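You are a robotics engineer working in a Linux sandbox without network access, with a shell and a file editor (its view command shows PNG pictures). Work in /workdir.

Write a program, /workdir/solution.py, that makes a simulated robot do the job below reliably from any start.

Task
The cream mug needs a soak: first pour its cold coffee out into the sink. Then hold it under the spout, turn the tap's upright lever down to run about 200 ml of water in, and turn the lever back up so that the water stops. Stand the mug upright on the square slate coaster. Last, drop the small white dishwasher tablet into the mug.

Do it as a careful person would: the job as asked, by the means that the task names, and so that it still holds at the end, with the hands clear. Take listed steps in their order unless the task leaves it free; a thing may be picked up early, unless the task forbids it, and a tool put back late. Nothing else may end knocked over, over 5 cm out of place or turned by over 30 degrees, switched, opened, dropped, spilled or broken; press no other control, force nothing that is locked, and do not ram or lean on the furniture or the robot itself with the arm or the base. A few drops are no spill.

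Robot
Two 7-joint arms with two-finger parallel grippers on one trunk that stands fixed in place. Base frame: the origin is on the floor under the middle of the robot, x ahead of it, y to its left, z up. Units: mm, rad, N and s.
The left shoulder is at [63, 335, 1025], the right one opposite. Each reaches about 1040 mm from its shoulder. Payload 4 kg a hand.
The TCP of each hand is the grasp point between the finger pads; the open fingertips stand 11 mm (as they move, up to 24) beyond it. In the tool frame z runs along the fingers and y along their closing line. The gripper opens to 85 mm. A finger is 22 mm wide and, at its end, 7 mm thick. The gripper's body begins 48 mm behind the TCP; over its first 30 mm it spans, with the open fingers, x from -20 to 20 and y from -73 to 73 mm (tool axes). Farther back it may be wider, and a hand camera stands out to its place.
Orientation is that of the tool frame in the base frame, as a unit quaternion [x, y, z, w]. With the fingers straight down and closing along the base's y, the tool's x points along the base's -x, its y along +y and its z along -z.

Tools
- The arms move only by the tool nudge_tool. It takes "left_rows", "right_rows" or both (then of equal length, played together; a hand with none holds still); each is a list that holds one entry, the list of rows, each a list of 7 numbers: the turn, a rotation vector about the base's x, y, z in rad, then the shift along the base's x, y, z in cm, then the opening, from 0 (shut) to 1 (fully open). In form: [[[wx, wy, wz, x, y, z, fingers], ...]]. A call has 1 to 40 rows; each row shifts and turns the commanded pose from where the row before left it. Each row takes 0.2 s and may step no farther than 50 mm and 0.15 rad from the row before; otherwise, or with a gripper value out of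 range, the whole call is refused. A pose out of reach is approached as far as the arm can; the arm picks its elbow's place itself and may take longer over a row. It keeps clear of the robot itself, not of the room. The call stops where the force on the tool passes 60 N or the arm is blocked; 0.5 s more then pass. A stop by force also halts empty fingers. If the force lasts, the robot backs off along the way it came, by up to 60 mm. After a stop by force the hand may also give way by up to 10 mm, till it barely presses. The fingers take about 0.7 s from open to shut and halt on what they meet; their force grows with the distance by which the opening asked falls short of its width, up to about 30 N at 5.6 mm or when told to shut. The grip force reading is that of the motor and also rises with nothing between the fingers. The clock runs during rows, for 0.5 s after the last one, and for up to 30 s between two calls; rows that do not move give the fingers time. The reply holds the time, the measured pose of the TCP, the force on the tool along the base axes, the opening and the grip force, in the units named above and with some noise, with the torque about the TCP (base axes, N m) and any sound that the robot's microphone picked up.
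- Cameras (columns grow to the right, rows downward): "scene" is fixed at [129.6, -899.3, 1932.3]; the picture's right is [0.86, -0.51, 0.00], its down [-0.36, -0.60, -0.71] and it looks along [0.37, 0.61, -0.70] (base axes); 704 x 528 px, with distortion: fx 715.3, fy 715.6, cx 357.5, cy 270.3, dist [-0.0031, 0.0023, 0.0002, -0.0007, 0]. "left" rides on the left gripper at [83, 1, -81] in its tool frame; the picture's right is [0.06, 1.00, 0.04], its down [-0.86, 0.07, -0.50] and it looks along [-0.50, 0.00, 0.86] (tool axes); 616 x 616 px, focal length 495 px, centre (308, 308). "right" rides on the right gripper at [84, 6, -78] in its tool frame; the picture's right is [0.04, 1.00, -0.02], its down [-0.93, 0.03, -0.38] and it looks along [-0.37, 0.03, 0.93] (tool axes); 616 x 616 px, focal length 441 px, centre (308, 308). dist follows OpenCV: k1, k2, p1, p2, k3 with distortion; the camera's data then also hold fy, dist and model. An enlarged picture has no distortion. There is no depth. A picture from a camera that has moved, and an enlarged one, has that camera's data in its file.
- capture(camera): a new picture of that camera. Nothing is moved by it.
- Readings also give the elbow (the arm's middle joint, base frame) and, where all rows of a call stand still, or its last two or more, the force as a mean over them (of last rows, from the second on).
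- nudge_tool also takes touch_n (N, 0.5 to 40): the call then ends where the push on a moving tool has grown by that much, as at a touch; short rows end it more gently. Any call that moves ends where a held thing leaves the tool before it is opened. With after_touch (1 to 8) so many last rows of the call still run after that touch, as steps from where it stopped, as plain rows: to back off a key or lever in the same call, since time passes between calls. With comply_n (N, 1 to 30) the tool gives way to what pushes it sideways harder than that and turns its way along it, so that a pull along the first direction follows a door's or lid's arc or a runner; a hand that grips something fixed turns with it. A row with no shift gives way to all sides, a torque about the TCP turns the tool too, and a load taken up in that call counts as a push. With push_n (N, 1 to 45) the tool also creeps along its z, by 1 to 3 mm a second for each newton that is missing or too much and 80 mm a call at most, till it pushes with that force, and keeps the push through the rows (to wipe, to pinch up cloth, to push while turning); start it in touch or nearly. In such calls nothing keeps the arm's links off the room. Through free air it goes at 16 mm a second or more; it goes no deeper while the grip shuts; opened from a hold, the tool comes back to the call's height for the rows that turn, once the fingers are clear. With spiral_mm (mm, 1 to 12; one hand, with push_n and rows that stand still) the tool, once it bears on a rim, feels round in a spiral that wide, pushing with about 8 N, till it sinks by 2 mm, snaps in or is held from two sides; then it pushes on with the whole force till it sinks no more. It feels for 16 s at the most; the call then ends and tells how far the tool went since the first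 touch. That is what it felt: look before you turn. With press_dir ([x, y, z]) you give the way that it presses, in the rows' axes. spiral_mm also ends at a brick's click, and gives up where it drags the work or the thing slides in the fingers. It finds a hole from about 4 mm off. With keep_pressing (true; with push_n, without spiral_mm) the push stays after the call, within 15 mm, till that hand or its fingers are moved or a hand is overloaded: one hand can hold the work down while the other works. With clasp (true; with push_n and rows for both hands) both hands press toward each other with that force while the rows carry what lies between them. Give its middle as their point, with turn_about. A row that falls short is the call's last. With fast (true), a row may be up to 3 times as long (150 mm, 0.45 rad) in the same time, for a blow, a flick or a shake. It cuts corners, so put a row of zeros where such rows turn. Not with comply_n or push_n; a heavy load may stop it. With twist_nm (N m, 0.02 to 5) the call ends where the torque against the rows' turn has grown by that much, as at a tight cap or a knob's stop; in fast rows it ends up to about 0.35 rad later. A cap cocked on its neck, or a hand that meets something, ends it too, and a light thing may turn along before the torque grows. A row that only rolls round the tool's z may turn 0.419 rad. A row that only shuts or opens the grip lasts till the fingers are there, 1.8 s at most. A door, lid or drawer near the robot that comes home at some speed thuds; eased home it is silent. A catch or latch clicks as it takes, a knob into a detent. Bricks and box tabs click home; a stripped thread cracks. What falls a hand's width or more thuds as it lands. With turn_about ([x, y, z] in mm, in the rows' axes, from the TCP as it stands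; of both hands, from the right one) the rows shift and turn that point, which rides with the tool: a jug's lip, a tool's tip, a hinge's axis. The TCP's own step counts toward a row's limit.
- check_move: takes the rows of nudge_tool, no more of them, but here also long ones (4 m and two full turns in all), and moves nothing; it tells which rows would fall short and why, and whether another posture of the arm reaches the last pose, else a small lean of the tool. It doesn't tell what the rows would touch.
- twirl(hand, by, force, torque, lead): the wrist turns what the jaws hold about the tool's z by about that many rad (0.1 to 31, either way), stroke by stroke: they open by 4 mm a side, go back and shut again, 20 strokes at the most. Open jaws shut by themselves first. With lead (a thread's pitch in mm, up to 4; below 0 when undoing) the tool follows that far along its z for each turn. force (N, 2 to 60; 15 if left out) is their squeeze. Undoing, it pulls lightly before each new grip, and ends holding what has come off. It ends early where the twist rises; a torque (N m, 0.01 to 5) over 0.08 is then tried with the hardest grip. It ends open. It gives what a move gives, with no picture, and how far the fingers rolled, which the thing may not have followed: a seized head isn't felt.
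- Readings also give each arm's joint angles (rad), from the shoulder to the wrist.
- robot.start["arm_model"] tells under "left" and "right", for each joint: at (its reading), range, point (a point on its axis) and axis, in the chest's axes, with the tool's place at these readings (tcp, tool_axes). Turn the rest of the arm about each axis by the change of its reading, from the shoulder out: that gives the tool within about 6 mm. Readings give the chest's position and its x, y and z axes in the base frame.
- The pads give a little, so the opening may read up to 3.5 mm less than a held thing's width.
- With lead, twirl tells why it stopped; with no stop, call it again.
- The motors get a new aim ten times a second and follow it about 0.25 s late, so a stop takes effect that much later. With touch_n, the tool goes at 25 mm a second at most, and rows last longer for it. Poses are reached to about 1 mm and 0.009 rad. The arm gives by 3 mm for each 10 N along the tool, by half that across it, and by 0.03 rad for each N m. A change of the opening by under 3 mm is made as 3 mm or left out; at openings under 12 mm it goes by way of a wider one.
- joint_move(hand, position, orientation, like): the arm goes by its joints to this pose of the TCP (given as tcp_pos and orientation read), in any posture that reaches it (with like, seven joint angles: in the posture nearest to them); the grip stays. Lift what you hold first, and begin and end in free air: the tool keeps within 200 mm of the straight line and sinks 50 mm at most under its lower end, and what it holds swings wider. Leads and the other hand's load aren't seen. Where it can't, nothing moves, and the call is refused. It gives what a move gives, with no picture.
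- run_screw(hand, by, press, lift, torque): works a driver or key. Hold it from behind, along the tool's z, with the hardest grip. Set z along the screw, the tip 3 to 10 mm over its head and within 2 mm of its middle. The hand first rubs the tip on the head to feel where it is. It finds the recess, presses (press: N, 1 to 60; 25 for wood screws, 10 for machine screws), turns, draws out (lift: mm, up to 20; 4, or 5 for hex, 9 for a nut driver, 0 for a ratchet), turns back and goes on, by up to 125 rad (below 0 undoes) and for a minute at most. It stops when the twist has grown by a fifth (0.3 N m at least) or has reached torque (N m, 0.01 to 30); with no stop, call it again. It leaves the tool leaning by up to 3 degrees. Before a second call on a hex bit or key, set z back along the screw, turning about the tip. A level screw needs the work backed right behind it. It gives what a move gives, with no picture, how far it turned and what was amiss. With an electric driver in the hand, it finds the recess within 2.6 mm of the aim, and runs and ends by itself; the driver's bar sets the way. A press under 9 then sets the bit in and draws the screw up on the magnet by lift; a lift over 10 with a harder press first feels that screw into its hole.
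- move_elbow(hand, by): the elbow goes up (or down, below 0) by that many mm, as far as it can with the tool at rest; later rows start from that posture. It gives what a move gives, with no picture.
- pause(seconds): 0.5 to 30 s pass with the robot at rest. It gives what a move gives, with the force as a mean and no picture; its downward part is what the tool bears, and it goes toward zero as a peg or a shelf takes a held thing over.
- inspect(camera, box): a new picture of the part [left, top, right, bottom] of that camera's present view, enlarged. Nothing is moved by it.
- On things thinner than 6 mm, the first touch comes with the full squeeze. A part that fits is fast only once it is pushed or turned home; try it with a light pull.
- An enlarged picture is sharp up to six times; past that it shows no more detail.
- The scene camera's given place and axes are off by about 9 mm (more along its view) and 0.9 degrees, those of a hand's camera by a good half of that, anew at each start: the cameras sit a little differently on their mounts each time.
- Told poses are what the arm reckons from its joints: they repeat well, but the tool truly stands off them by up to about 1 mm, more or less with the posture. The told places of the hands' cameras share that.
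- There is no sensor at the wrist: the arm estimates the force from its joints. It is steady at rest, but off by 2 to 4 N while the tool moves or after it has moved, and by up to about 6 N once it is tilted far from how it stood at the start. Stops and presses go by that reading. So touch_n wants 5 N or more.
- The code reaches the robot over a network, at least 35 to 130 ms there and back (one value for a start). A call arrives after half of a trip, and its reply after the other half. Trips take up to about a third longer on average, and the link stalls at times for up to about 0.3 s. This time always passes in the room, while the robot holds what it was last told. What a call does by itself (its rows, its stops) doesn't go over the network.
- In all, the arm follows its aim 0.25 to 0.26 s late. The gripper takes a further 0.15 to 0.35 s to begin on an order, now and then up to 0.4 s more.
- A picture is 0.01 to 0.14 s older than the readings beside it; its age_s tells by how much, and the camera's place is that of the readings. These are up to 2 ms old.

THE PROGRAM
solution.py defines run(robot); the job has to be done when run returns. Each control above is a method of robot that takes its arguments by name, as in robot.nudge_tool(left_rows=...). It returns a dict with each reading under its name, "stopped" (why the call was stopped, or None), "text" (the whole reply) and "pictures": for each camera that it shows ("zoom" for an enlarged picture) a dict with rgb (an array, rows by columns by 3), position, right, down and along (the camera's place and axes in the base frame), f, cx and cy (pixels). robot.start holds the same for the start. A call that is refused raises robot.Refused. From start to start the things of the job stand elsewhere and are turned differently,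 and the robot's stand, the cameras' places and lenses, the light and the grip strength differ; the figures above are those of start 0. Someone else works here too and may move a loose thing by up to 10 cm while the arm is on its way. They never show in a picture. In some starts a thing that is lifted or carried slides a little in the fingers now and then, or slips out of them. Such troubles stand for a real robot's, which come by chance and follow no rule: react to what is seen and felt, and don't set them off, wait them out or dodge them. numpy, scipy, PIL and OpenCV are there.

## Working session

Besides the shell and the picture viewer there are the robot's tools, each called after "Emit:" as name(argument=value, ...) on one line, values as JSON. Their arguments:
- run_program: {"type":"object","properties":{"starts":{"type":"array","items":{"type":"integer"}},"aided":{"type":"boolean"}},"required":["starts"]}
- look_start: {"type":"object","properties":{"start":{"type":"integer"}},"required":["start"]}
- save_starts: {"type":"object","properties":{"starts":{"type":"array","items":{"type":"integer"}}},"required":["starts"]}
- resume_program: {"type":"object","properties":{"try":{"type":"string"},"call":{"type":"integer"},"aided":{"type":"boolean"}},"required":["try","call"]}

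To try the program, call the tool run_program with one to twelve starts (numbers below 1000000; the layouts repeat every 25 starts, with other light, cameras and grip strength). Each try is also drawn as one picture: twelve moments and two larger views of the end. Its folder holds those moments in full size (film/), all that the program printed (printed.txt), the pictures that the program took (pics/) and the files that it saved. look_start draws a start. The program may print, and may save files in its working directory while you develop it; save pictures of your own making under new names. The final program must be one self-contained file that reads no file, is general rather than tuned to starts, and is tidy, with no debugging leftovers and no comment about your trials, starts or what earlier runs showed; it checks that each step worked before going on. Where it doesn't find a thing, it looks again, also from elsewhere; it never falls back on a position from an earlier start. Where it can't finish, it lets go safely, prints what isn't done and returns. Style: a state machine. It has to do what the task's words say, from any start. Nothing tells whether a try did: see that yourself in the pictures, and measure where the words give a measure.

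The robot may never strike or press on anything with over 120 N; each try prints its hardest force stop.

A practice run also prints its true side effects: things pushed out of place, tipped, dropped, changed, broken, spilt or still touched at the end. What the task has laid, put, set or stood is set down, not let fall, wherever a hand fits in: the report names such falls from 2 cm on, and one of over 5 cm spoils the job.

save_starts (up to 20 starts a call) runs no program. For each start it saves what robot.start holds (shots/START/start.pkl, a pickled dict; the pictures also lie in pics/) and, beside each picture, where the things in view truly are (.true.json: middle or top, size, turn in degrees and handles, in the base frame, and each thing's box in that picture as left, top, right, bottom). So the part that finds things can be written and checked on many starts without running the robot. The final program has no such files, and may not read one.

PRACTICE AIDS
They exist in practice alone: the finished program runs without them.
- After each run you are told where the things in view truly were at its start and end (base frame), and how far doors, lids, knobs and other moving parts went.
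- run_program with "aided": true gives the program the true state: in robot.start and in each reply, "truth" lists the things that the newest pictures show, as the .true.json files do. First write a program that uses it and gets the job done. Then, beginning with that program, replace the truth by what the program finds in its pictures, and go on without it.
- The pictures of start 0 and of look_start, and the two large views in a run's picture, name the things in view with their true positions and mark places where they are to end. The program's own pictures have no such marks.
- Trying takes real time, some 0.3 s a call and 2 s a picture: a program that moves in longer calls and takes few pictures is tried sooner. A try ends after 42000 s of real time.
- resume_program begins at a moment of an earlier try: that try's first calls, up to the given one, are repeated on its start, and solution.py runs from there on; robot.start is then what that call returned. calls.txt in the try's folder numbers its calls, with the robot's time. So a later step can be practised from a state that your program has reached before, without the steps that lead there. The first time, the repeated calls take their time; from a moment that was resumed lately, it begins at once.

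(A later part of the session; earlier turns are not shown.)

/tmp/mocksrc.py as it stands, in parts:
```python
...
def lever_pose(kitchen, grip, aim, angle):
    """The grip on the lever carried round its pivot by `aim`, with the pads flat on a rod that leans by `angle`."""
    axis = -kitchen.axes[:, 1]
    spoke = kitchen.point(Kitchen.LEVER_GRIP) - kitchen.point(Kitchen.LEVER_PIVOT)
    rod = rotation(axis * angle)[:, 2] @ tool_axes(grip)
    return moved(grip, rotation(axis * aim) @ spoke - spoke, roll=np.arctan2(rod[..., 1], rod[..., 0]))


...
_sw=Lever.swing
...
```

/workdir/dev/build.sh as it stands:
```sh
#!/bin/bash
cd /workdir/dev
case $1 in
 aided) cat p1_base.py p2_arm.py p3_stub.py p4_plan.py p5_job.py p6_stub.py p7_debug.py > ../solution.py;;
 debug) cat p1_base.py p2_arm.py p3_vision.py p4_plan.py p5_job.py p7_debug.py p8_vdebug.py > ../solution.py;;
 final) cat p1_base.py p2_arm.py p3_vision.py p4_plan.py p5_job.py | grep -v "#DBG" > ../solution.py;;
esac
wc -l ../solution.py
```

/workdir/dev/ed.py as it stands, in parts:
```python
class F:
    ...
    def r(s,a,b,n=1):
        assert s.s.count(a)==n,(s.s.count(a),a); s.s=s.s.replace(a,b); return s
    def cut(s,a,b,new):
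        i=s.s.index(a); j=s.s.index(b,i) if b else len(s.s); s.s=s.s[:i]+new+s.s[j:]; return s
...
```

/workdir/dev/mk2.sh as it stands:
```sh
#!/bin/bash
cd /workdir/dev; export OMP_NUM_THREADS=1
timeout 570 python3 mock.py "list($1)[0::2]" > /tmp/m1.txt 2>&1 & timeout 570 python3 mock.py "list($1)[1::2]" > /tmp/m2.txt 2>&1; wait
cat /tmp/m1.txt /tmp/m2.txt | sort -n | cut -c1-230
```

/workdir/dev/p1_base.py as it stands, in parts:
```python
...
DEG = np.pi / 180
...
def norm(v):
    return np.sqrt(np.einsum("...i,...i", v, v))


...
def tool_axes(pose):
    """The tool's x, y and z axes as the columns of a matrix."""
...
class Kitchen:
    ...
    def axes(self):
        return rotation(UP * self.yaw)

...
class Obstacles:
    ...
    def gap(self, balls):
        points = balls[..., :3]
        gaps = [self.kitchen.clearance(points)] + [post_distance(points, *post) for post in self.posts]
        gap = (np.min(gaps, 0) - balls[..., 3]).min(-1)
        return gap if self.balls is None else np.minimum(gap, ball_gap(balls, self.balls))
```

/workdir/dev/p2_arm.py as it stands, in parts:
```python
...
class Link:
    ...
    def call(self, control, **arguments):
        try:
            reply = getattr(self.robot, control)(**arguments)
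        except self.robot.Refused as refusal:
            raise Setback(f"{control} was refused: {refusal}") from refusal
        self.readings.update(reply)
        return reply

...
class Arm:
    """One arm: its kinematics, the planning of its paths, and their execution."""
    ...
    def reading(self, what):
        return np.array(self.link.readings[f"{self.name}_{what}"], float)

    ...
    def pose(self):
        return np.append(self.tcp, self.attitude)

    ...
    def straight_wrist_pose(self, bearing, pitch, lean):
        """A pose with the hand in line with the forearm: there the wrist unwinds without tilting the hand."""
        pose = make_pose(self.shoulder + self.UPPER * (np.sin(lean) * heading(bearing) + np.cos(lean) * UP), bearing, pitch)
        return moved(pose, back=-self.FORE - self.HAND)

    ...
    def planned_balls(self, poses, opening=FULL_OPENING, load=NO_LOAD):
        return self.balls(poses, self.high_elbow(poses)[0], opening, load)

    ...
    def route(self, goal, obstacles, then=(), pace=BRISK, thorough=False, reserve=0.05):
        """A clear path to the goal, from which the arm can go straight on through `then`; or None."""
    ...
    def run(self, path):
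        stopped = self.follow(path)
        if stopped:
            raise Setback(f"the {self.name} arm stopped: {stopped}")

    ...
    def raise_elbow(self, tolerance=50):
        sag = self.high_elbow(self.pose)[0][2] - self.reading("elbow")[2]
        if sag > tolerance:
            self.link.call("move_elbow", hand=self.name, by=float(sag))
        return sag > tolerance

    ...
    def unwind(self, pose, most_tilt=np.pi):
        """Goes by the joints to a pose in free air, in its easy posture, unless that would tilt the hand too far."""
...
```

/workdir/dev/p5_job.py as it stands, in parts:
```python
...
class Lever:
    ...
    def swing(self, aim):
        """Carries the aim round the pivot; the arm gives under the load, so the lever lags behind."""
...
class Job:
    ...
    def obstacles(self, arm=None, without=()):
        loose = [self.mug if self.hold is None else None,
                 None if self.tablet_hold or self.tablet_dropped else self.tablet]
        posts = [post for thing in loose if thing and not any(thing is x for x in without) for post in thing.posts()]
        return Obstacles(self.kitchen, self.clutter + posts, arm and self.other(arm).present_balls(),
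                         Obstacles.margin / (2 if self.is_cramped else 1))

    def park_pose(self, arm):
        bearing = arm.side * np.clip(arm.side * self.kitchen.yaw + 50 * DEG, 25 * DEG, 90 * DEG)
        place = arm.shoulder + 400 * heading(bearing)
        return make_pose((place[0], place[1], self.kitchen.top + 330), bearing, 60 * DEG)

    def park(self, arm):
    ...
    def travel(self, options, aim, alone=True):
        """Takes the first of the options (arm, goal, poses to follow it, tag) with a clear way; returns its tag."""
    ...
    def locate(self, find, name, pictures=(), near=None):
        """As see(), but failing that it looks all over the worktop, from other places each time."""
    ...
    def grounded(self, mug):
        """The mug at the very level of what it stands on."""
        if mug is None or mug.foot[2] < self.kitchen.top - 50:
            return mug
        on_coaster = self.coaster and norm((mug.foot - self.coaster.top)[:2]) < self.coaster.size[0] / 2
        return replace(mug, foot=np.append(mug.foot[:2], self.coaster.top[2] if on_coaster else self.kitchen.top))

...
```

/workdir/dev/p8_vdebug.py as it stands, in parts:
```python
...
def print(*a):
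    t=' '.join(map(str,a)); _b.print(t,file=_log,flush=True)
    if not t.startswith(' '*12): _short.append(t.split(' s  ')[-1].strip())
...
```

View /workdir/runs/014_start0/film.png

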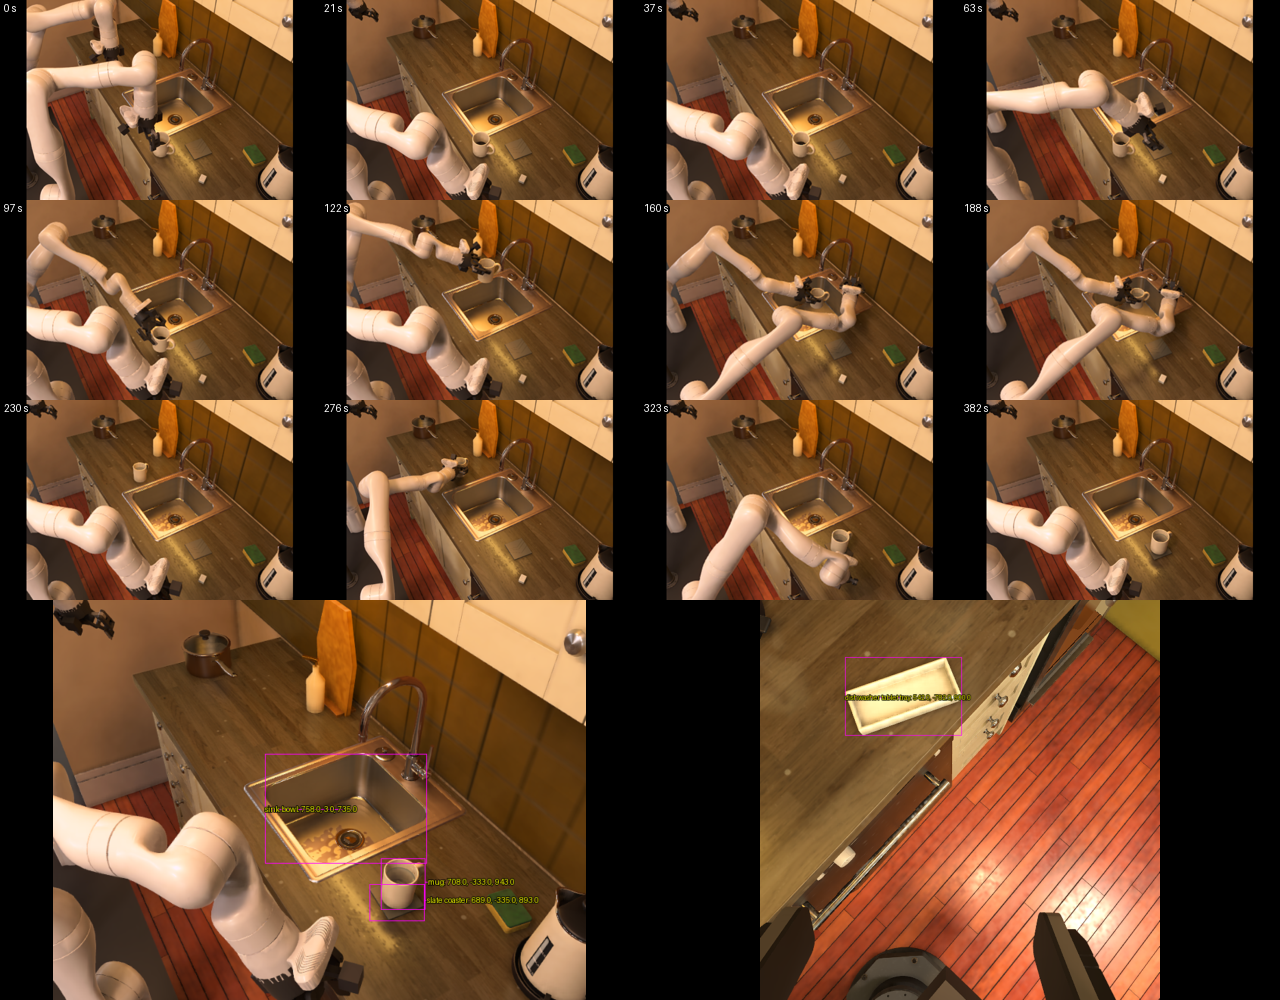

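```bash
cd /workdir/runs/014_start0 && cut -c1-190 log.txt | head -230
```

```text
   0.0 s  SURVEY
               . snap 1 scene survey-spot_sink
               . snap 2 scene survey
            to a viewpoint: left #0/10 at [-187.  172.  387.] az -41 pitch 30 err 0.6 q [ 0.  -0.1  0.1  1.8 -1.   0.8  1.2]
               . snap 3 left survey-look_at
            to a viewpoint: left #0/10 at [-246.   50.  387.] az -11 pitch 30 err 0.5 q [-0.8 -0.4 -1.2  1.7  0.   0.5 -0.4]
               . snap 4 left survey-look_at
            to a viewpoint: right #0/10 at [-210. -156.  393.] az 41 pitch 40 err 1.0 q [-0.2 -0.1 -0.2  1.6 -0.6  0.9  0.9]
               . snap 5 right survey-look_at
            to a viewpoint: right #0/10 at [-257.  -26.  393.] az 11 pitch 40 err 0.5 q [-0.1  0.1 -1.1  1.5  0.8  1.  -1. ]
               . snap 6 right survey-look_at
               . kitchen [0.74, 0.76, 0.78, 0.78, 0.81, 0.81, 0.84, 0.79] [26.9  8.4 17.1  0.   0.   2.9 -1.   2.3 -0.   0.   0.   3.9 -4.   5.6 -0.  -0.   0. ]
            to a viewpoint: right #0/20 at [-233. -391.  314.] az 13 pitch 40 err 1.0 q [ 0.  -0.1  0.4  1.8 -0.6  0.8  0.9]
               . snap 7 right survey-scan-look_at
            to a viewpoint: right #0/20 at [-270. -320.  342.] az -1 pitch 60 err 0.4 q [ 0.  -0.1 -0.1  1.5  0.   1.2 -0.1]
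               . snap 8 right survey-scan-look_at
            to a viewpoint: right #0/20 at [-231. -485.  348.] az -20 pitch 50 err 0.7 q [-0.2 -0.   0.1  1.5  0.1  1.  -0.1]
               . snap 9 right survey-scan-look_at
               . mug False [(56, 0.79, array([-232., -263.,   -0.])), (0, 0.0, array([-318., -900.,    0.]))]
               . tablet False [(66, 0.81, array([-154., -488.,   16.])), (19, 0.57, array([  98., -540.,   26.])), (19, 0.59, array([-156., -484.,   26.])), (18, 0.51, array([  97., -543.,  
               . coaster False [(42, 0.93, array([ -71., -345.,    6.])), (42, 0.93, array([ -71., -345.,    6.])), (0, 0.39, array([ 143., -518.,    6.]))]
  63.4 s  PICK_MUG
            to the mug: left #0/12 at [-276. -135.  187.] az -71 pitch 30 err 1.6 q [ 0.6  0.3  0.1  1.9 -1.6  0.6  2. ]
               . snap 10 left pick_mug-see_mug
               . mug True [(29, 0.84, array([-233., -264.,    0.])), (-23, 0.13, array([-254., -233.,   -0.]))]
               . snap 11 left pick_mug-see_mug
               . mug True [(24, 0.8, array([-232., -264.,   -1.])), (-21, 0.16, array([-198., -293.,    1.]))]
               . snap 12 left pick_mug-watch_hold
               . inside [0.86, 0.89, 0.89] [ 0.8 -0.3 -0.2] [0.3 0.2] 75 True
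               . snap 13 left pick_mug-watch_hold
               . inside [0.86, 0.89, 0.89] [-0.1  0.3  0.1] [-0.  -0.1] 76 True
               . snap 14 left pick_mug-watch_hold
               . inside [0.86, 0.88, 0.88] [ 0.  -0.  -0.2] [ 0.1 -0. ] 76 True
  97.0 s  CARRY_MUG
               . snap 15 left carry_mug-watch_hold
               . inside [0.87, 0.89, 0.89] [-0.2 -0.1 -0.3] [-0.  0.] 76 True
  97.0 s  POUR
            over the bowl: left #6/40 at [-50. -40.  86.] az -15 pitch 30 err 1.0 q [ 0.6  0.7 -0.1  1.7 -1.1 -0.4  0.8]
               . snap 16 left pour-watch_hold
               . inside [0.84, 0.62, 0.62] [-2.   0.1 -5.6] [ 0.1 -2.5] 5 False
 140.2 s  CARRY_MUG
               . snap 17 left carry_mug-watch_hold
               . inside [0.85, 0.6, 0.6] [-0.1 -0.4 -0.9] [ 0.7 -0.7] 16 False
 140.2 s  FILL
            under the spout: left #0/29 at [32.  3. 27.] az -14 pitch 27 err 1.5 q [ 0.4  0.9 -0.2  1.6 -0.7 -0.5  0.6]
               . snap 18 left fill-watch_hold
               . inside [0.86, 0.64, 0.64] [0.3 0.4 0.8] [-0.7  0.7] 0 False
          the mug holds 0 ml
            to the lever: right #0/14 at [ 117. -173.  190.] az 43 pitch 0 err 0.6 q [ 0.1  1.   0.3  1.3 -2.2  1.2  2.3]
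               . snap 19 right fill-take_lever
               . snap 20 right fill-take_lever
               . snap 21 left fill-watch_hold
               . inside [0.86, 0.63, 0.63] [-0.3 -0.2  0.3] [ 0.1 -0.1] 0 False
            swing t 165.9 aim 11.0 angle 6.1 F [24.8  2.9  1.4] w 13.3
            swing t 166.9 aim 19.9 angle 14.6 F [23.9  2.7  2. ] w 12.0
               . snap 22 left fill-run_water-watch_hold
               . inside [0.85, 0.79, 0.79] [-0.2 -0.1  0. ] [ 0.6 -0.8] 8 False
               . snap 23 left fill-run_water-watch_hold
               . inside [0.84, 0.72, 0.72] [-0.1 -0.1  0. ] [ 0.4 -0. ] 19 False
               . snap 24 left fill-run_water-watch_hold
               . inside [0.84, 0.68, 0.68] [ 0.3  0.2 -0.4] [-0.8  1.4] 75 False
               . snap 25 left fill-run_water-watch_hold
               . inside [0.84, 0.72, 0.72] [-0.2 -0.   0.2] [ 0.3 -1.2] 94 False
            swing t 175.2 aim -2.7 angle 5.3 F [-34.9  -8.3   0. ] w 11.2
            swing t 175.9 aim -3.5 angle 3.9 F [-34.1  -7.6   0.4] w 11.2
            swing t 176.9 aim -4.3 angle 3.4 F [-34.5  -7.5   0.5] w 11.2
            swing t 177.7 aim -5.1 angle 2.5 F [-34.5  -7.7   0.4] w 10.8
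            swing t 178.5 aim -5.9 angle 1.7 F [-34.8  -7.7   0.3] w 11.2
            swing t 179.3 aim -6.7 angle 1.1 F [-35.6  -7.8   0. ] w 11.2
            swing t 180.0 aim -7.5 angle 0.5 F [-36.5  -8.4   0.2] w 11.2
            swing t 180.8 aim -8.3 angle -0.4 F [-37.   -8.7   0.6] w 11.2
            swing t 181.6 aim -9.1 angle -1.2 F [-37.6  -8.5   0.7] w 11.6
            swing t 182.4 aim -9.9 angle -1.7 F [-38.2  -8.4   0.1] w 11.6
            swing t 183.2 aim -5.0 angle -1.8 F [-14.4  -3.2   0.1] w 11.6
            flow 90 swept 2.323
               . snap 26 left fill-watch_hold
               . inside [0.86, 0.74, 0.74] [0.1 0.  0.2] [-0. -0.] 202 False
          the mug holds 202 ml
               . snap 27 right fill-leave_lever
               . lever turn 0.3
               . snap 28 left fill-watch_hold
               . inside [0.85, 0.74, 0.74] [-0.1 -0.   0.2] [ 0. -0.] 202 False
 187.8 s  CARRY_MUG
               . snap 29 left carry_mug-watch_hold
               . inside [0.85, 0.74, 0.74] [-0.1 -0.   0. ] [-0.  0.] 202 False
 187.8 s  SET_DOWN
               . snap 30 scene set_down-notice_moves
               . coaster True [(12, 0.93, array([ -70., -344.,    6.])), (11, 0.91, array([ -72., -344.,    6.])), (-7, 0.33, array([ -99., -341.,    6.]))]
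               . tablet True [(16, 0.71, array([-156., -487.,   16.])), (7, 0.54, array([-157., -491.,   36.])), (5, 0.5, array([-158., -495.,   26.]))]
            to stand the mug down: left #0/25 at [-68. 268. 112.] az 19 pitch 27 err 0.3 q [ 0.5  0.5  0.1  2.  -1.2 -0.7  0.6]
               . snap 31 left set_down-stand_mug-notice_moves
               . snap 32 scene set_down-stand_mug-notice_moves
               . coaster True [(12, 0.91, array([ -70., -344.,    6.])), (11, 0.9, array([ -72., -344.,    6.])), (-7, 0.33, array([ -99., -341.,    6.]))]
               . tablet True [(15, 0.71, array([-156., -487.,   16.])), (7, 0.55, array([-157., -490.,   36.])), (5, 0.5, array([-158., -495.,   26.]))]
               . snap 33 left set_down-stand_mug-watch_hold
               . inside [0.85, 0.74, 0.74] [-0.1 -0.2 -0.2] [ 0. -0.] 202 False
            !! 221.0 nudge_tool stopped in row 11 (left hand): the force on the tool changed by as much as was asked; the commanded pose now lies on the row's line, as far along as the tool 
               . snap 34 left set_down-see_mug
               . mug True [(23, 0.77, array([-64., 270.,  -1.])), (-13, 0.26, array([-85., 249.,  -1.]))]
 224.0 s  PICK_MUG
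            to the mug: right #0/12 at [-177.  175.  158.] az 39 pitch 20 err 0.9 q [ 1.5  0.8  1.1  1.9  0.5 -0.6 -1. ]
               . snap 35 right pick_mug-see_mug
               . mug True [(28, 0.83, array([-65., 269.,  -0.])), (-13, 0.27, array([-87., 238.,   0.]))]
               . snap 36 right pick_mug-see_mug
               . mug True [(25, 0.81, array([-64., 269.,  -1.])), (-14, 0.19, array([-86., 238.,  -2.]))]
               . snap 37 right pick_mug-watch_hold
               . inside [0.89, 0.76, 0.76] [-0.8  0.3 -1.1] [-0.2 -1.3] 201 False
               . snap 38 right pick_mug-watch_hold
               . inside [0.88, 0.75, 0.75] [-0.  -0.4 -0.1] [ 0.  -0.2] 201 False
               . snap 39 right pick_mug-watch_hold
               . inside [0.88, 0.75, 0.75] [-0.   0.1 -0.1] [-0. -0.] 201 False
 274.8 s  CARRY_MUG
               . snap 40 right carry_mug-watch_hold
               . inside [0.89, 0.75, 0.75] [-0.   0.1  0.3] [0. 0.] 201 False
 274.8 s  SET_DOWN
               . snap 41 scene set_down-notice_moves
               . coaster True [(12, 0.92, array([ -70., -344.,    6.])), (11, 0.9, array([ -72., -344.,    6.])), (-7, 0.33, array([ -99., -341.,    6.]))]
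               . tablet True [(16, 0.71, array([-156., -487.,   16.])), (7, 0.55, array([-157., -490.,   36.])), (5, 0.49, array([-158., -496.,   26.]))]
            to stand the mug down: right #0/17 at [ -73. -345.  102.] az 29 pitch 19 err 1.3 q [ 0.3  0.9  1.1  2.   1.  -1.6 -0.9]
               . snap 42 right set_down-stand_mug-notice_moves
               . snap 43 scene set_down-stand_mug-notice_moves
               . coaster True [(1, 0.24, array([ -73., -345.,    6.])), (1, 0.16, array([ -97., -339.,    6.])), (0, 0.12, array([ -67., -343.,    6.]))]
               . coaster False []
               . tablet True [(16, 0.73, array([-156., -488.,   16.])), (8, 0.55, array([-156., -490.,   36.])), (3, 0.46, array([-158., -496.,   26.]))]
               . snap 44 right set_down-stand_mug-watch_hold
               . inside [0.84, 0.71, 0.71] [-1.  -0.2 -8.3] [0.1 0.7] 203 False
            !! 299.0 nudge_tool stopped in row 11 (right hand): the force on the tool changed by as much as was asked; the commanded pose now lies on the row's line, as far along as the tool
 302.7 s  CHECK_MUG
            to a viewpoint: right #1/20 at [-172. -356.  198.] az 14 pitch 50 err 0.8 q [ 0.2  0.1  0.5  1.8  2.5 -0.6 -2.2]
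               . snap 45 right check_mug-look_at
               . mug True [(29, 0.88, array([ -70., -345.,    6.]))]
               . coaster True [(5, 0.93, array([ -71., -345.,    6.])), (4, 0.8, array([ -72., -343.,    6.])), (0, 0.03, array([ -43., -344.,    6.]))]
               . inside [0.89, 0.68, 0.68] [ 0.  -0.  -0.4] [ 0. -0.] 203 False
 311.1 s  PICK_TABLET
            to the tablet: right #3/7 at [-223. -528.  188.] az 30 pitch 60 err 0.7 q [-0.2  0.4  0.6  1.5  2.4 -1.3 -1.6]
               . snap 46 right pick_tablet
               . tablet True [(18, 0.84, array([-154., -489.,   16.])), (7, 0.57, array([-162., -493.,   36.])), (5, 0.53, array([-153., -494.,   26.]))]
               . snap 47 right pick_tablet
               . tablet True [(15, 0.82, array([-153., -488.,   16.])), (5, 0.54, array([-145., -487.,   36.])), (5, 0.51, array([-149., -491.,   26.]))]
 326.5 s  DROP_TABLET
          joint_move was refused: it found no way there; nothing moved
 332.8 s  RECOVER
 332.8 s  DROP_TABLET
            over the mug: right #2/10 at [ -70. -346.  151.] az 19 pitch 65 err 1.2 q [ 0.2  0.5  0.5  1.3  2.6 -1.  -2.4]
               . snap 48 right drop_tablet-see_mug
               . snap 49 scene drop_tablet-see_mug
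               . mug True [(30, 0.83, array([ -70., -344.,    6.])), (-11, 0.44, array([ -54., -325.,    6.]))]
 346.7 s  CHECK_MUG
            to a viewpoint: right #3/20 at [-142. -369.  213.] az 29 pitch 60 err 0.8 q [ 0.1  0.3  0.5  1.4  2.5 -1.1 -2.1]
               . snap 50 right check_mug-look_at
               . mug True [(15, 0.8, array([ -70., -345.,    5.])), (-12, 0.24, array([ -73., -324.,    6.]))]
               . coaster True [(3, 0.69, array([ -69., -343.,    6.])), (3, 0.68, array([ -70., -344.,    6.])), (0, 0.07, array([ -48., -340.,    6.]))]
               . coaster False []
            to a viewpoint: right #0/20 at [-235. -390.  315.] az 13 pitch 40 err 0.5 q [ 0.1 -0.1  0.5  1.8  2.6 -0.7 -2.3]
               . snap 51 right check_mug-locate-scan-look_at
            to a viewpoint: right #0/20 at [-269. -319.  342.] az -1 pitch 60 err 1.1 q [-0.4 -0.1 -0.5  1.5 -0.   1.2 -0. ]
               . snap 52 right check_mug-locate-scan-look_at
            to a viewpoint: right #0/20 at [-231. -485.  349.] az -20 pitch 50 err 0.9 q [-0.6 -0.  -0.3  1.5  0.   0.9 -0.1]
               . snap 53 right check_mug-locate-scan-look_at
               . snap 54 scene check_mug-locate
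               . coaster False [(20, 0.87, array([ -70., -345.,    6.])), (19, 0.86, array([ -70., -345.,    6.])), (8, 0.59, array([ 140., -517.,    6.]))]
               . inside [0.88, 0.69, 0.69] [ 0.1 -0.  -0.7] [ 0. -0.] 228 False
The job is done.
               . kitchen [755.    3.8 892.3] 0.5891522274207093 0.9774850277180975
```

```bash
cd /workdir/runs && grep -h "swing\|lever turn\|flow\|holds" 014_start5/log.txt 014_start13/log.txt | cut -c1-100; sed -n '/PICK_TABLET/,$p' 014_start5/log.txt | grep -v snap | cut -c1-170 | head -34
```

```text
            swing t 156.5 aim 11.0 angle 8.2 F [14.4 -4.3  1.2] w 12.5
            swing t 157.4 aim 17.8 angle 15.1 F [13.5 -4.9  1.8] w 11.6
            swing t 162.6 aim -1.3 angle 5.1 F [-22.7   3.3   1. ] w 11.2
            swing t 163.5 aim -3.0 angle 3.2 F [-22.    2.9   0.5] w 11.2
            swing t 164.2 aim -4.8 angle 2.2 F [-25.    4.2  -0.1] w 11.6
            swing t 165.0 aim -6.3 angle 1.1 F [-27.4   3.7   0.4] w 11.6
            swing t 165.8 aim -7.6 angle 0.1 F [-28.9   4.    2.2] w 11.6
            swing t 166.6 aim -8.7 angle 0.1 F [-32.5   4.9   2.3] w 11.6
            swing t 167.3 aim -9.5 angle 0.1 F [-36.5   5.9   2. ] w 11.6
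            swing t 168.3 aim -3.7 angle 0.1 F [-13.2   0.4   1.2] w 11.6
            flow 90 swept 1.512
               . lever turn 0.2
          the mug holds 148 ml
            swing t 206.9 aim 11.0 angle 9.1 F [15.4 -4.5  0.6] w 11.9
            swing t 207.7 aim 8.0 angle 9.0 F [ 2.7 -1.8  0.8] w 11.9
            swing t 210.2 aim -1.0 angle 5.4 F [-21.1   3.9  -0.1] w 11.2
            swing t 211.0 aim -2.9 angle 3.6 F [-22.5   3.4   0.4] w 11.2
            swing t 211.8 aim -4.6 angle 2.2 F [-23.5   3.2   1. ] w 11.6
            swing t 212.5 aim -6.3 angle 1.3 F [-26.2   4.8   0.5] w 11.6
            swing t 213.3 aim -7.6 angle 0.3 F [-28.3   5.2   0.3] w 11.6
            swing t 214.0 aim -8.8 angle -0.1 F [-32.1   6.3   0.4] w 11.6
            swing t 214.8 aim -9.6 angle -0.1 F [-33.4   6.6   0.3] w 11.6
            swing t 215.6 aim -10.4 angle -0.1 F [-37.1   7.7   1.2] w 11.6
            swing t 216.5 aim -4.2 angle -0.1 F [-10.8   0.3  -0.1] w 11.6
            flow 98 swept 0.547
               . lever turn 0.0
          the mug holds 201 ml
          the mug holds 0 ml
            swing t 208.3 aim 11.0 angle 7.5 F [18.5  2.7  0.7] w 12.8
            swing t 209.3 aim 18.5 angle 14.9 F [19.   1.7  1.8] w 12.0
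            swing t 217.8 aim -1.8 angle 4.7 F [-26.9  -7.1   0.6] w 11.1
            swing t 218.5 aim -3.1 angle 3.2 F [-27.4  -7.6   0.8] w 11.1
            swing t 219.3 aim -4.4 angle 2.2 F [-27.4  -7.7   0.4] w 11.1
            swing t 220.0 aim -5.7 angle 1.6 F [-28.7  -6.7  -0.2] w 11.1
            swing t 220.8 aim -6.8 angle 0.4 F [-31.1  -8.4   2.1] w 11.5
            swing t 221.5 aim -7.7 angle 0.1 F [-34.5  -8.5   1.6] w 11.5
            swing t 222.3 aim -8.5 angle 0.1 F [-36.3  -8.8   1.5] w 11.5
            swing t 223.2 aim -3.3 angle 0.1 F [-12.   -3.6   1.4] w 11.5
            flow 89 swept 2.359
          the mug holds 205 ml
               . lever turn -0.3
 286.6 s  PICK_TABLET
            to the tablet: left #0/2 at [-168. -561.  143.] az -91 pitch 32 err 0.6 q [-0.1  1.1 -1.2  1.   0.8  0.6  0.2]
               . tablet True [(17, 0.81, array([-169., -692.,   16.])), (0, 0.41, array([-174., -687.,   26.])), (-2, 0.35, array([-168., -691.,   36.]))]
               . tablet True [(18, 0.83, array([-170., -692.,   16.])), (3, 0.46, array([-171., -688.,   36.])), (1, 0.41, array([-174., -688.,   26.]))]
          the fingers shut to 0 mm, which is not the tablet's width
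 300.2 s  RECOVER
 321.1 s  CHECK_MUG
            to a viewpoint: left #0/20 at [  -8. -214.  201.] az -44 pitch 50 err 2.1 q [-0.6  0.5 -1.1  1.4  0.8  0.8 -0.5]
               . mug True [(26, 0.89, array([  27., -280.,    6.])), (-4, 0.38, array([  13., -268.,    6.]))]
               . coaster True [(7, 0.98, array([  27., -280.,    6.])), (0, 0.52, array([  31., -254.,    6.])), (0, 0.26, array([  47., -290.,    6.]))]
               . inside [0.93, 0.77, 0.77] [ 0.3 -0.2  1. ] [ 0. -0.] 199 False
 327.3 s  PICK_TABLET
            to the tablet: left #0/2 at [-169. -561.  144.] az -91 pitch 32 err 1.5 q [-0.1  1.1 -1.3  1.   1.   0.6  0.1]
               . tablet True []
               . tablet False [(18, 0.76, array([-126., -641.,   16.])), (8, 0.57, array([-130., -638.,   26.])), (7, 0.53, array([-126., -633.,   36.])), (4, 0.47, array
          the tablet is not where it was seen before
 332.0 s  PICK_TABLET
            to the tablet: left #0/3 at [-129. -508.  144.] az -88 pitch 32 err 0.3 q [ 0.1  0.8 -0.3  1.2 -0.7  0.5  1.2]
               . tablet True [(16, 0.78, array([-127., -641.,   16.])), (1, 0.42, array([-126., -637.,   36.])), (0, 0.4, array([-130., -633.,   26.]))]
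               . tablet True [(18, 0.82, array([-126., -642.,   16.])), (2, 0.44, array([-126., -637.,   36.])), (0, 0.39, array([-122., -637.,   26.]))]
 349.6 s  DROP_TABLET
            over the mug: left #0/10 at [  30. -282.  145.] az -44 pitch 65 err 0.9 q [ 0.2  0.7  0.2  0.9 -0.2  1.1  0.1]
               . mug True [(34, 0.82, array([  27., -279.,    8.])), (-19, 0.4, array([  22., -308.,    6.]))]
 368.1 s  CHECK_MUG
            to a viewpoint: left #0/20 at [ -10. -216.  202.] az -44 pitch 50 err 1.0 q [ 0.2  0.3  0.2  1.4 -0.2  0.7  0.2]
               . mug True [(25, 0.88, array([  27., -280.,    6.])), (-8, 0.27, array([  27., -251.,    6.]))]
               . coaster True [(6, 0.89, array([  27., -281.,    6.])), (0, 0.52, array([  26., -252.,    6.])), (-1, 0.15, array([  28., -307.,    6.]))]
               . inside [0.93, 0.75, 0.75] [ 0.3 -0.1  0.9] [ 0. -0.] 224 False
The job is done.
               . kitchen [570.8 484.1 916.5] 40.08617781429714 1.0165847671791215
```

```bash
cd /workdir/runs/014_start0 && ls | grep -v pkl; grep -n " 17[5-9]\.\| 18[0-3]\." calls.txt | cut -c1-260 | head -4; du -sh . ; df -h /workdir | tail -1
```

```text
calls.txt
film
film.png
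log.txt
pics
printed.txt
solution.py
71:71 175.2 s nudge_tool
72:72 175.9 s nudge_tool
73:73 176.9 s nudge_tool
74:74 177.7 s nudge_tool
99M	.
/dev/vda        252G  3.3G   78G   5% /
```

```bash
cd /workdir/dev && cat > e7.py <<'EOF'
from ed import F
with F('p2_arm') as f:
    f.r('''        """Goes by the joints to a pose in free air, in its easy posture, unless that would tilt the hand too far."""
''','''        """Goes by the joints to a pose in free air, in its easy posture; returns whether there was a way."""
''')
    f.cut('''        if level < np.cos(most_tilt) or''','''        if reply["stopped"]:''','''        if np.abs(posture - angles).max() < 0.6 and norm(pose[:3] - self.tcp) < 10:
            return True
        if level < np.cos(most_tilt):
            return False
        try:
            reply = self.link.call("joint_move", hand=self.name, position=pose[:3].tolist(), like=posture.tolist(),
                                   orientation=Rotation.from_matrix(tool_axes(pose)).as_quat().tolist())
        except Setback:
            return False
''')
    f.r('''        self.attitude = pose[3:].copy()
''','''        self.attitude = pose[3:].copy()
        return True
''')
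EOF
cat ed.py; python3 e7.py; tail -22 p2_arm.py
```

```text
class F:
    def __init__(s,p): s.p=f'/workdir/dev/{p}.py'; s.s=open(s.p).read()
    def r(s,a,b,n=1):
        assert s.s.count(a)==n,(s.s.count(a),a); s.s=s.s.replace(a,b); return s
    def cut(s,a,b,new):
        i=s.s.index(a); j=s.s.index(b,i) if b else len(s.s); s.s=s.s[:i]+new+s.s[j:]; return s
    def __enter__(s): return s
    def __exit__(s,t,*a):
        if t is None: open(s.p,'w').write(s.s)
        by = max(self.shoulder[2] + 10, lowest) - self.reading("elbow")[2]
        self.link.call("move_elbow", hand=self.name, by=float(by))

    def unwind(self, pose, most_tilt=np.pi):
        """Goes by the joints to a pose in free air, in its easy posture; returns whether there was a way."""
        angles, posture = self.reading("joint angles"), self.easy_posture(pose)
        level = min(self.forward(between)[1][2] @ self.axes[2] for between in np.linspace(angles, posture, 12))
        if np.abs(posture - angles).max() < 0.6 and norm(pose[:3] - self.tcp) < 10:
            return True
        if level < np.cos(most_tilt):
            return False
        try:
            reply = self.link.call("joint_move", hand=self.name, position=pose[:3].tolist(), like=posture.tolist(),
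                                   orientation=Rotation.from_matrix(tool_axes(pose)).as_quat().tolist())
        except Setback:
            return False
        if reply["stopped"]:
            raise Setback(f"the {self.name} arm stopped: {reply['stopped']}")
        self.attitude = pose[3:].copy()
        return True
```

```bash
cd /workdir/dev && cat > e7.py <<'EOF'
from ed import F
with F('p5_job') as f:
    f.r('''        arm.unwind(pose)
        self.parked.add(arm.name)
''','''        if not arm.unwind(pose):
            self.straighten(arm, 10 * DEG, np.pi)
            arm.unwind(pose)
        self.parked.add(arm.name)
''')
    f.cut('''    def freshen(self, arm):''','''    def travel(''','''    def straighten(self, arm, pitch, most_tilt):
        """Unwinds the joints where the hand is in line with the forearm."""
        for bearing, lean in itertools.product((arm.bearing(arm.tcp), self.park_pose(arm)[3]), (0.25, -0.3)):
            pose = arm.straight_wrist_pose(bearing, pitch, lean)
            if self.obstacles(arm).gap(arm.planned_balls(pose, load=arm.load)) > 50:
                path = arm.route(pose, self.obstacles(arm), pace=Arm.SMOOTH, thorough=True)
                if path is not None:
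                    arm.run(path)
                    arm.raise_elbow(4)
                    arm.unwind(pose, most_tilt)
                    return

    def freshen(self, arm):
        """Gets the arm out of a wound-up posture."""
        if self.hold and self.hold.arm is arm:
            self.straighten(arm, self.hold.pitch, 16 * DEG)
        else:
            self.park(arm)

''')
    f.r('''            arm.unwind(self.park_pose(arm))
            self.parked.add(arm.name)
''','''            if arm.unwind(self.park_pose(arm)):
                self.parked.add(arm.name)
''')
    f.cut('''        firm = np.clip(self.drag + 14''','''

# ----''','''        firm, most = max(self.drag + 22, 36), 50
        for _ in range(2):
            with suppress(Setback):     # a stop by force may back the hand off, and the lever with it
                self.swing(-self.lag)
                for _ in range(12):
                    spare = min(firm - self.force, most - norm(self.arm.reading("wrist_force")))
                    if spare < 0 or self.angle < -4 * DEG:
                        break
                    self.swing(self.aim - np.clip((spare + 3) / 6, 0.8, 2.5) * DEG)
                return self.swing(self.aim + 0.6 * (self.angle - self.aim))
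            self.lag, most = 0.0, most - 6
''')
    f.r('''        self.mug = self.grounded(self.locate(find_mug, "mug", [picture], self.mug))
        self.coaster = self.locate(find_coaster, "coaster", [picture], self.coaster)
''','''        before, self.mug = self.mug, self.grounded(self.locate(find_mug, "mug", [picture], self.mug))
        if not self.on_coaster or norm(self.mug.foot - before.foot) > 5:
            self.coaster = self.locate(find_coaster, "coaster", [picture], self.coaster)
''')
with F('p7_debug') as f:
    f.r("_sw(s,aim); print(f'","_sw(s,aim); g=np.linspace(-.2,.8,200); alt=g[np.argmin([abs((lever_pose(s.kitchen,s.grip,a,0.)[:3]-s.arm.tcp)@s.arm.axes[:,1]) for a in g])]; print(f'")
    f.r("angle {s.angle/DEG:.1f} F","angle {s.angle/DEG:.1f} alt {alt/DEG:.1f} F")
EOF
python3 e7.py && ./mk2.sh "[0,5,11,13]" && ./build.sh debug
```

```text
0 yaw 1 t 276 cpu 14 picks 3 jm 5 br 0 M 3163 gap 27 short 1 water 183 right az 40 pitch 0   The job is done. []
5 yaw 40 t 280 cpu 18 picks 3 jm 4 br 0 M 3195 gap 11 short 1 water 200 left az 40 pitch 0  STAND The job is done. []
11 yaw 49 t 305 cpu 23 picks 3 jm 5 br 0 M 2749 gap 25 short 1 water 200 left az 40 pitch 10  STAND The job is done. []
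13 yaw -5 t 269 cpu 14 picks 3 jm 5 br 1 M 3083 gap 24 short 0 water 199 right az 43 pitch 0   The job is done. []
2424 ../solution.py
```

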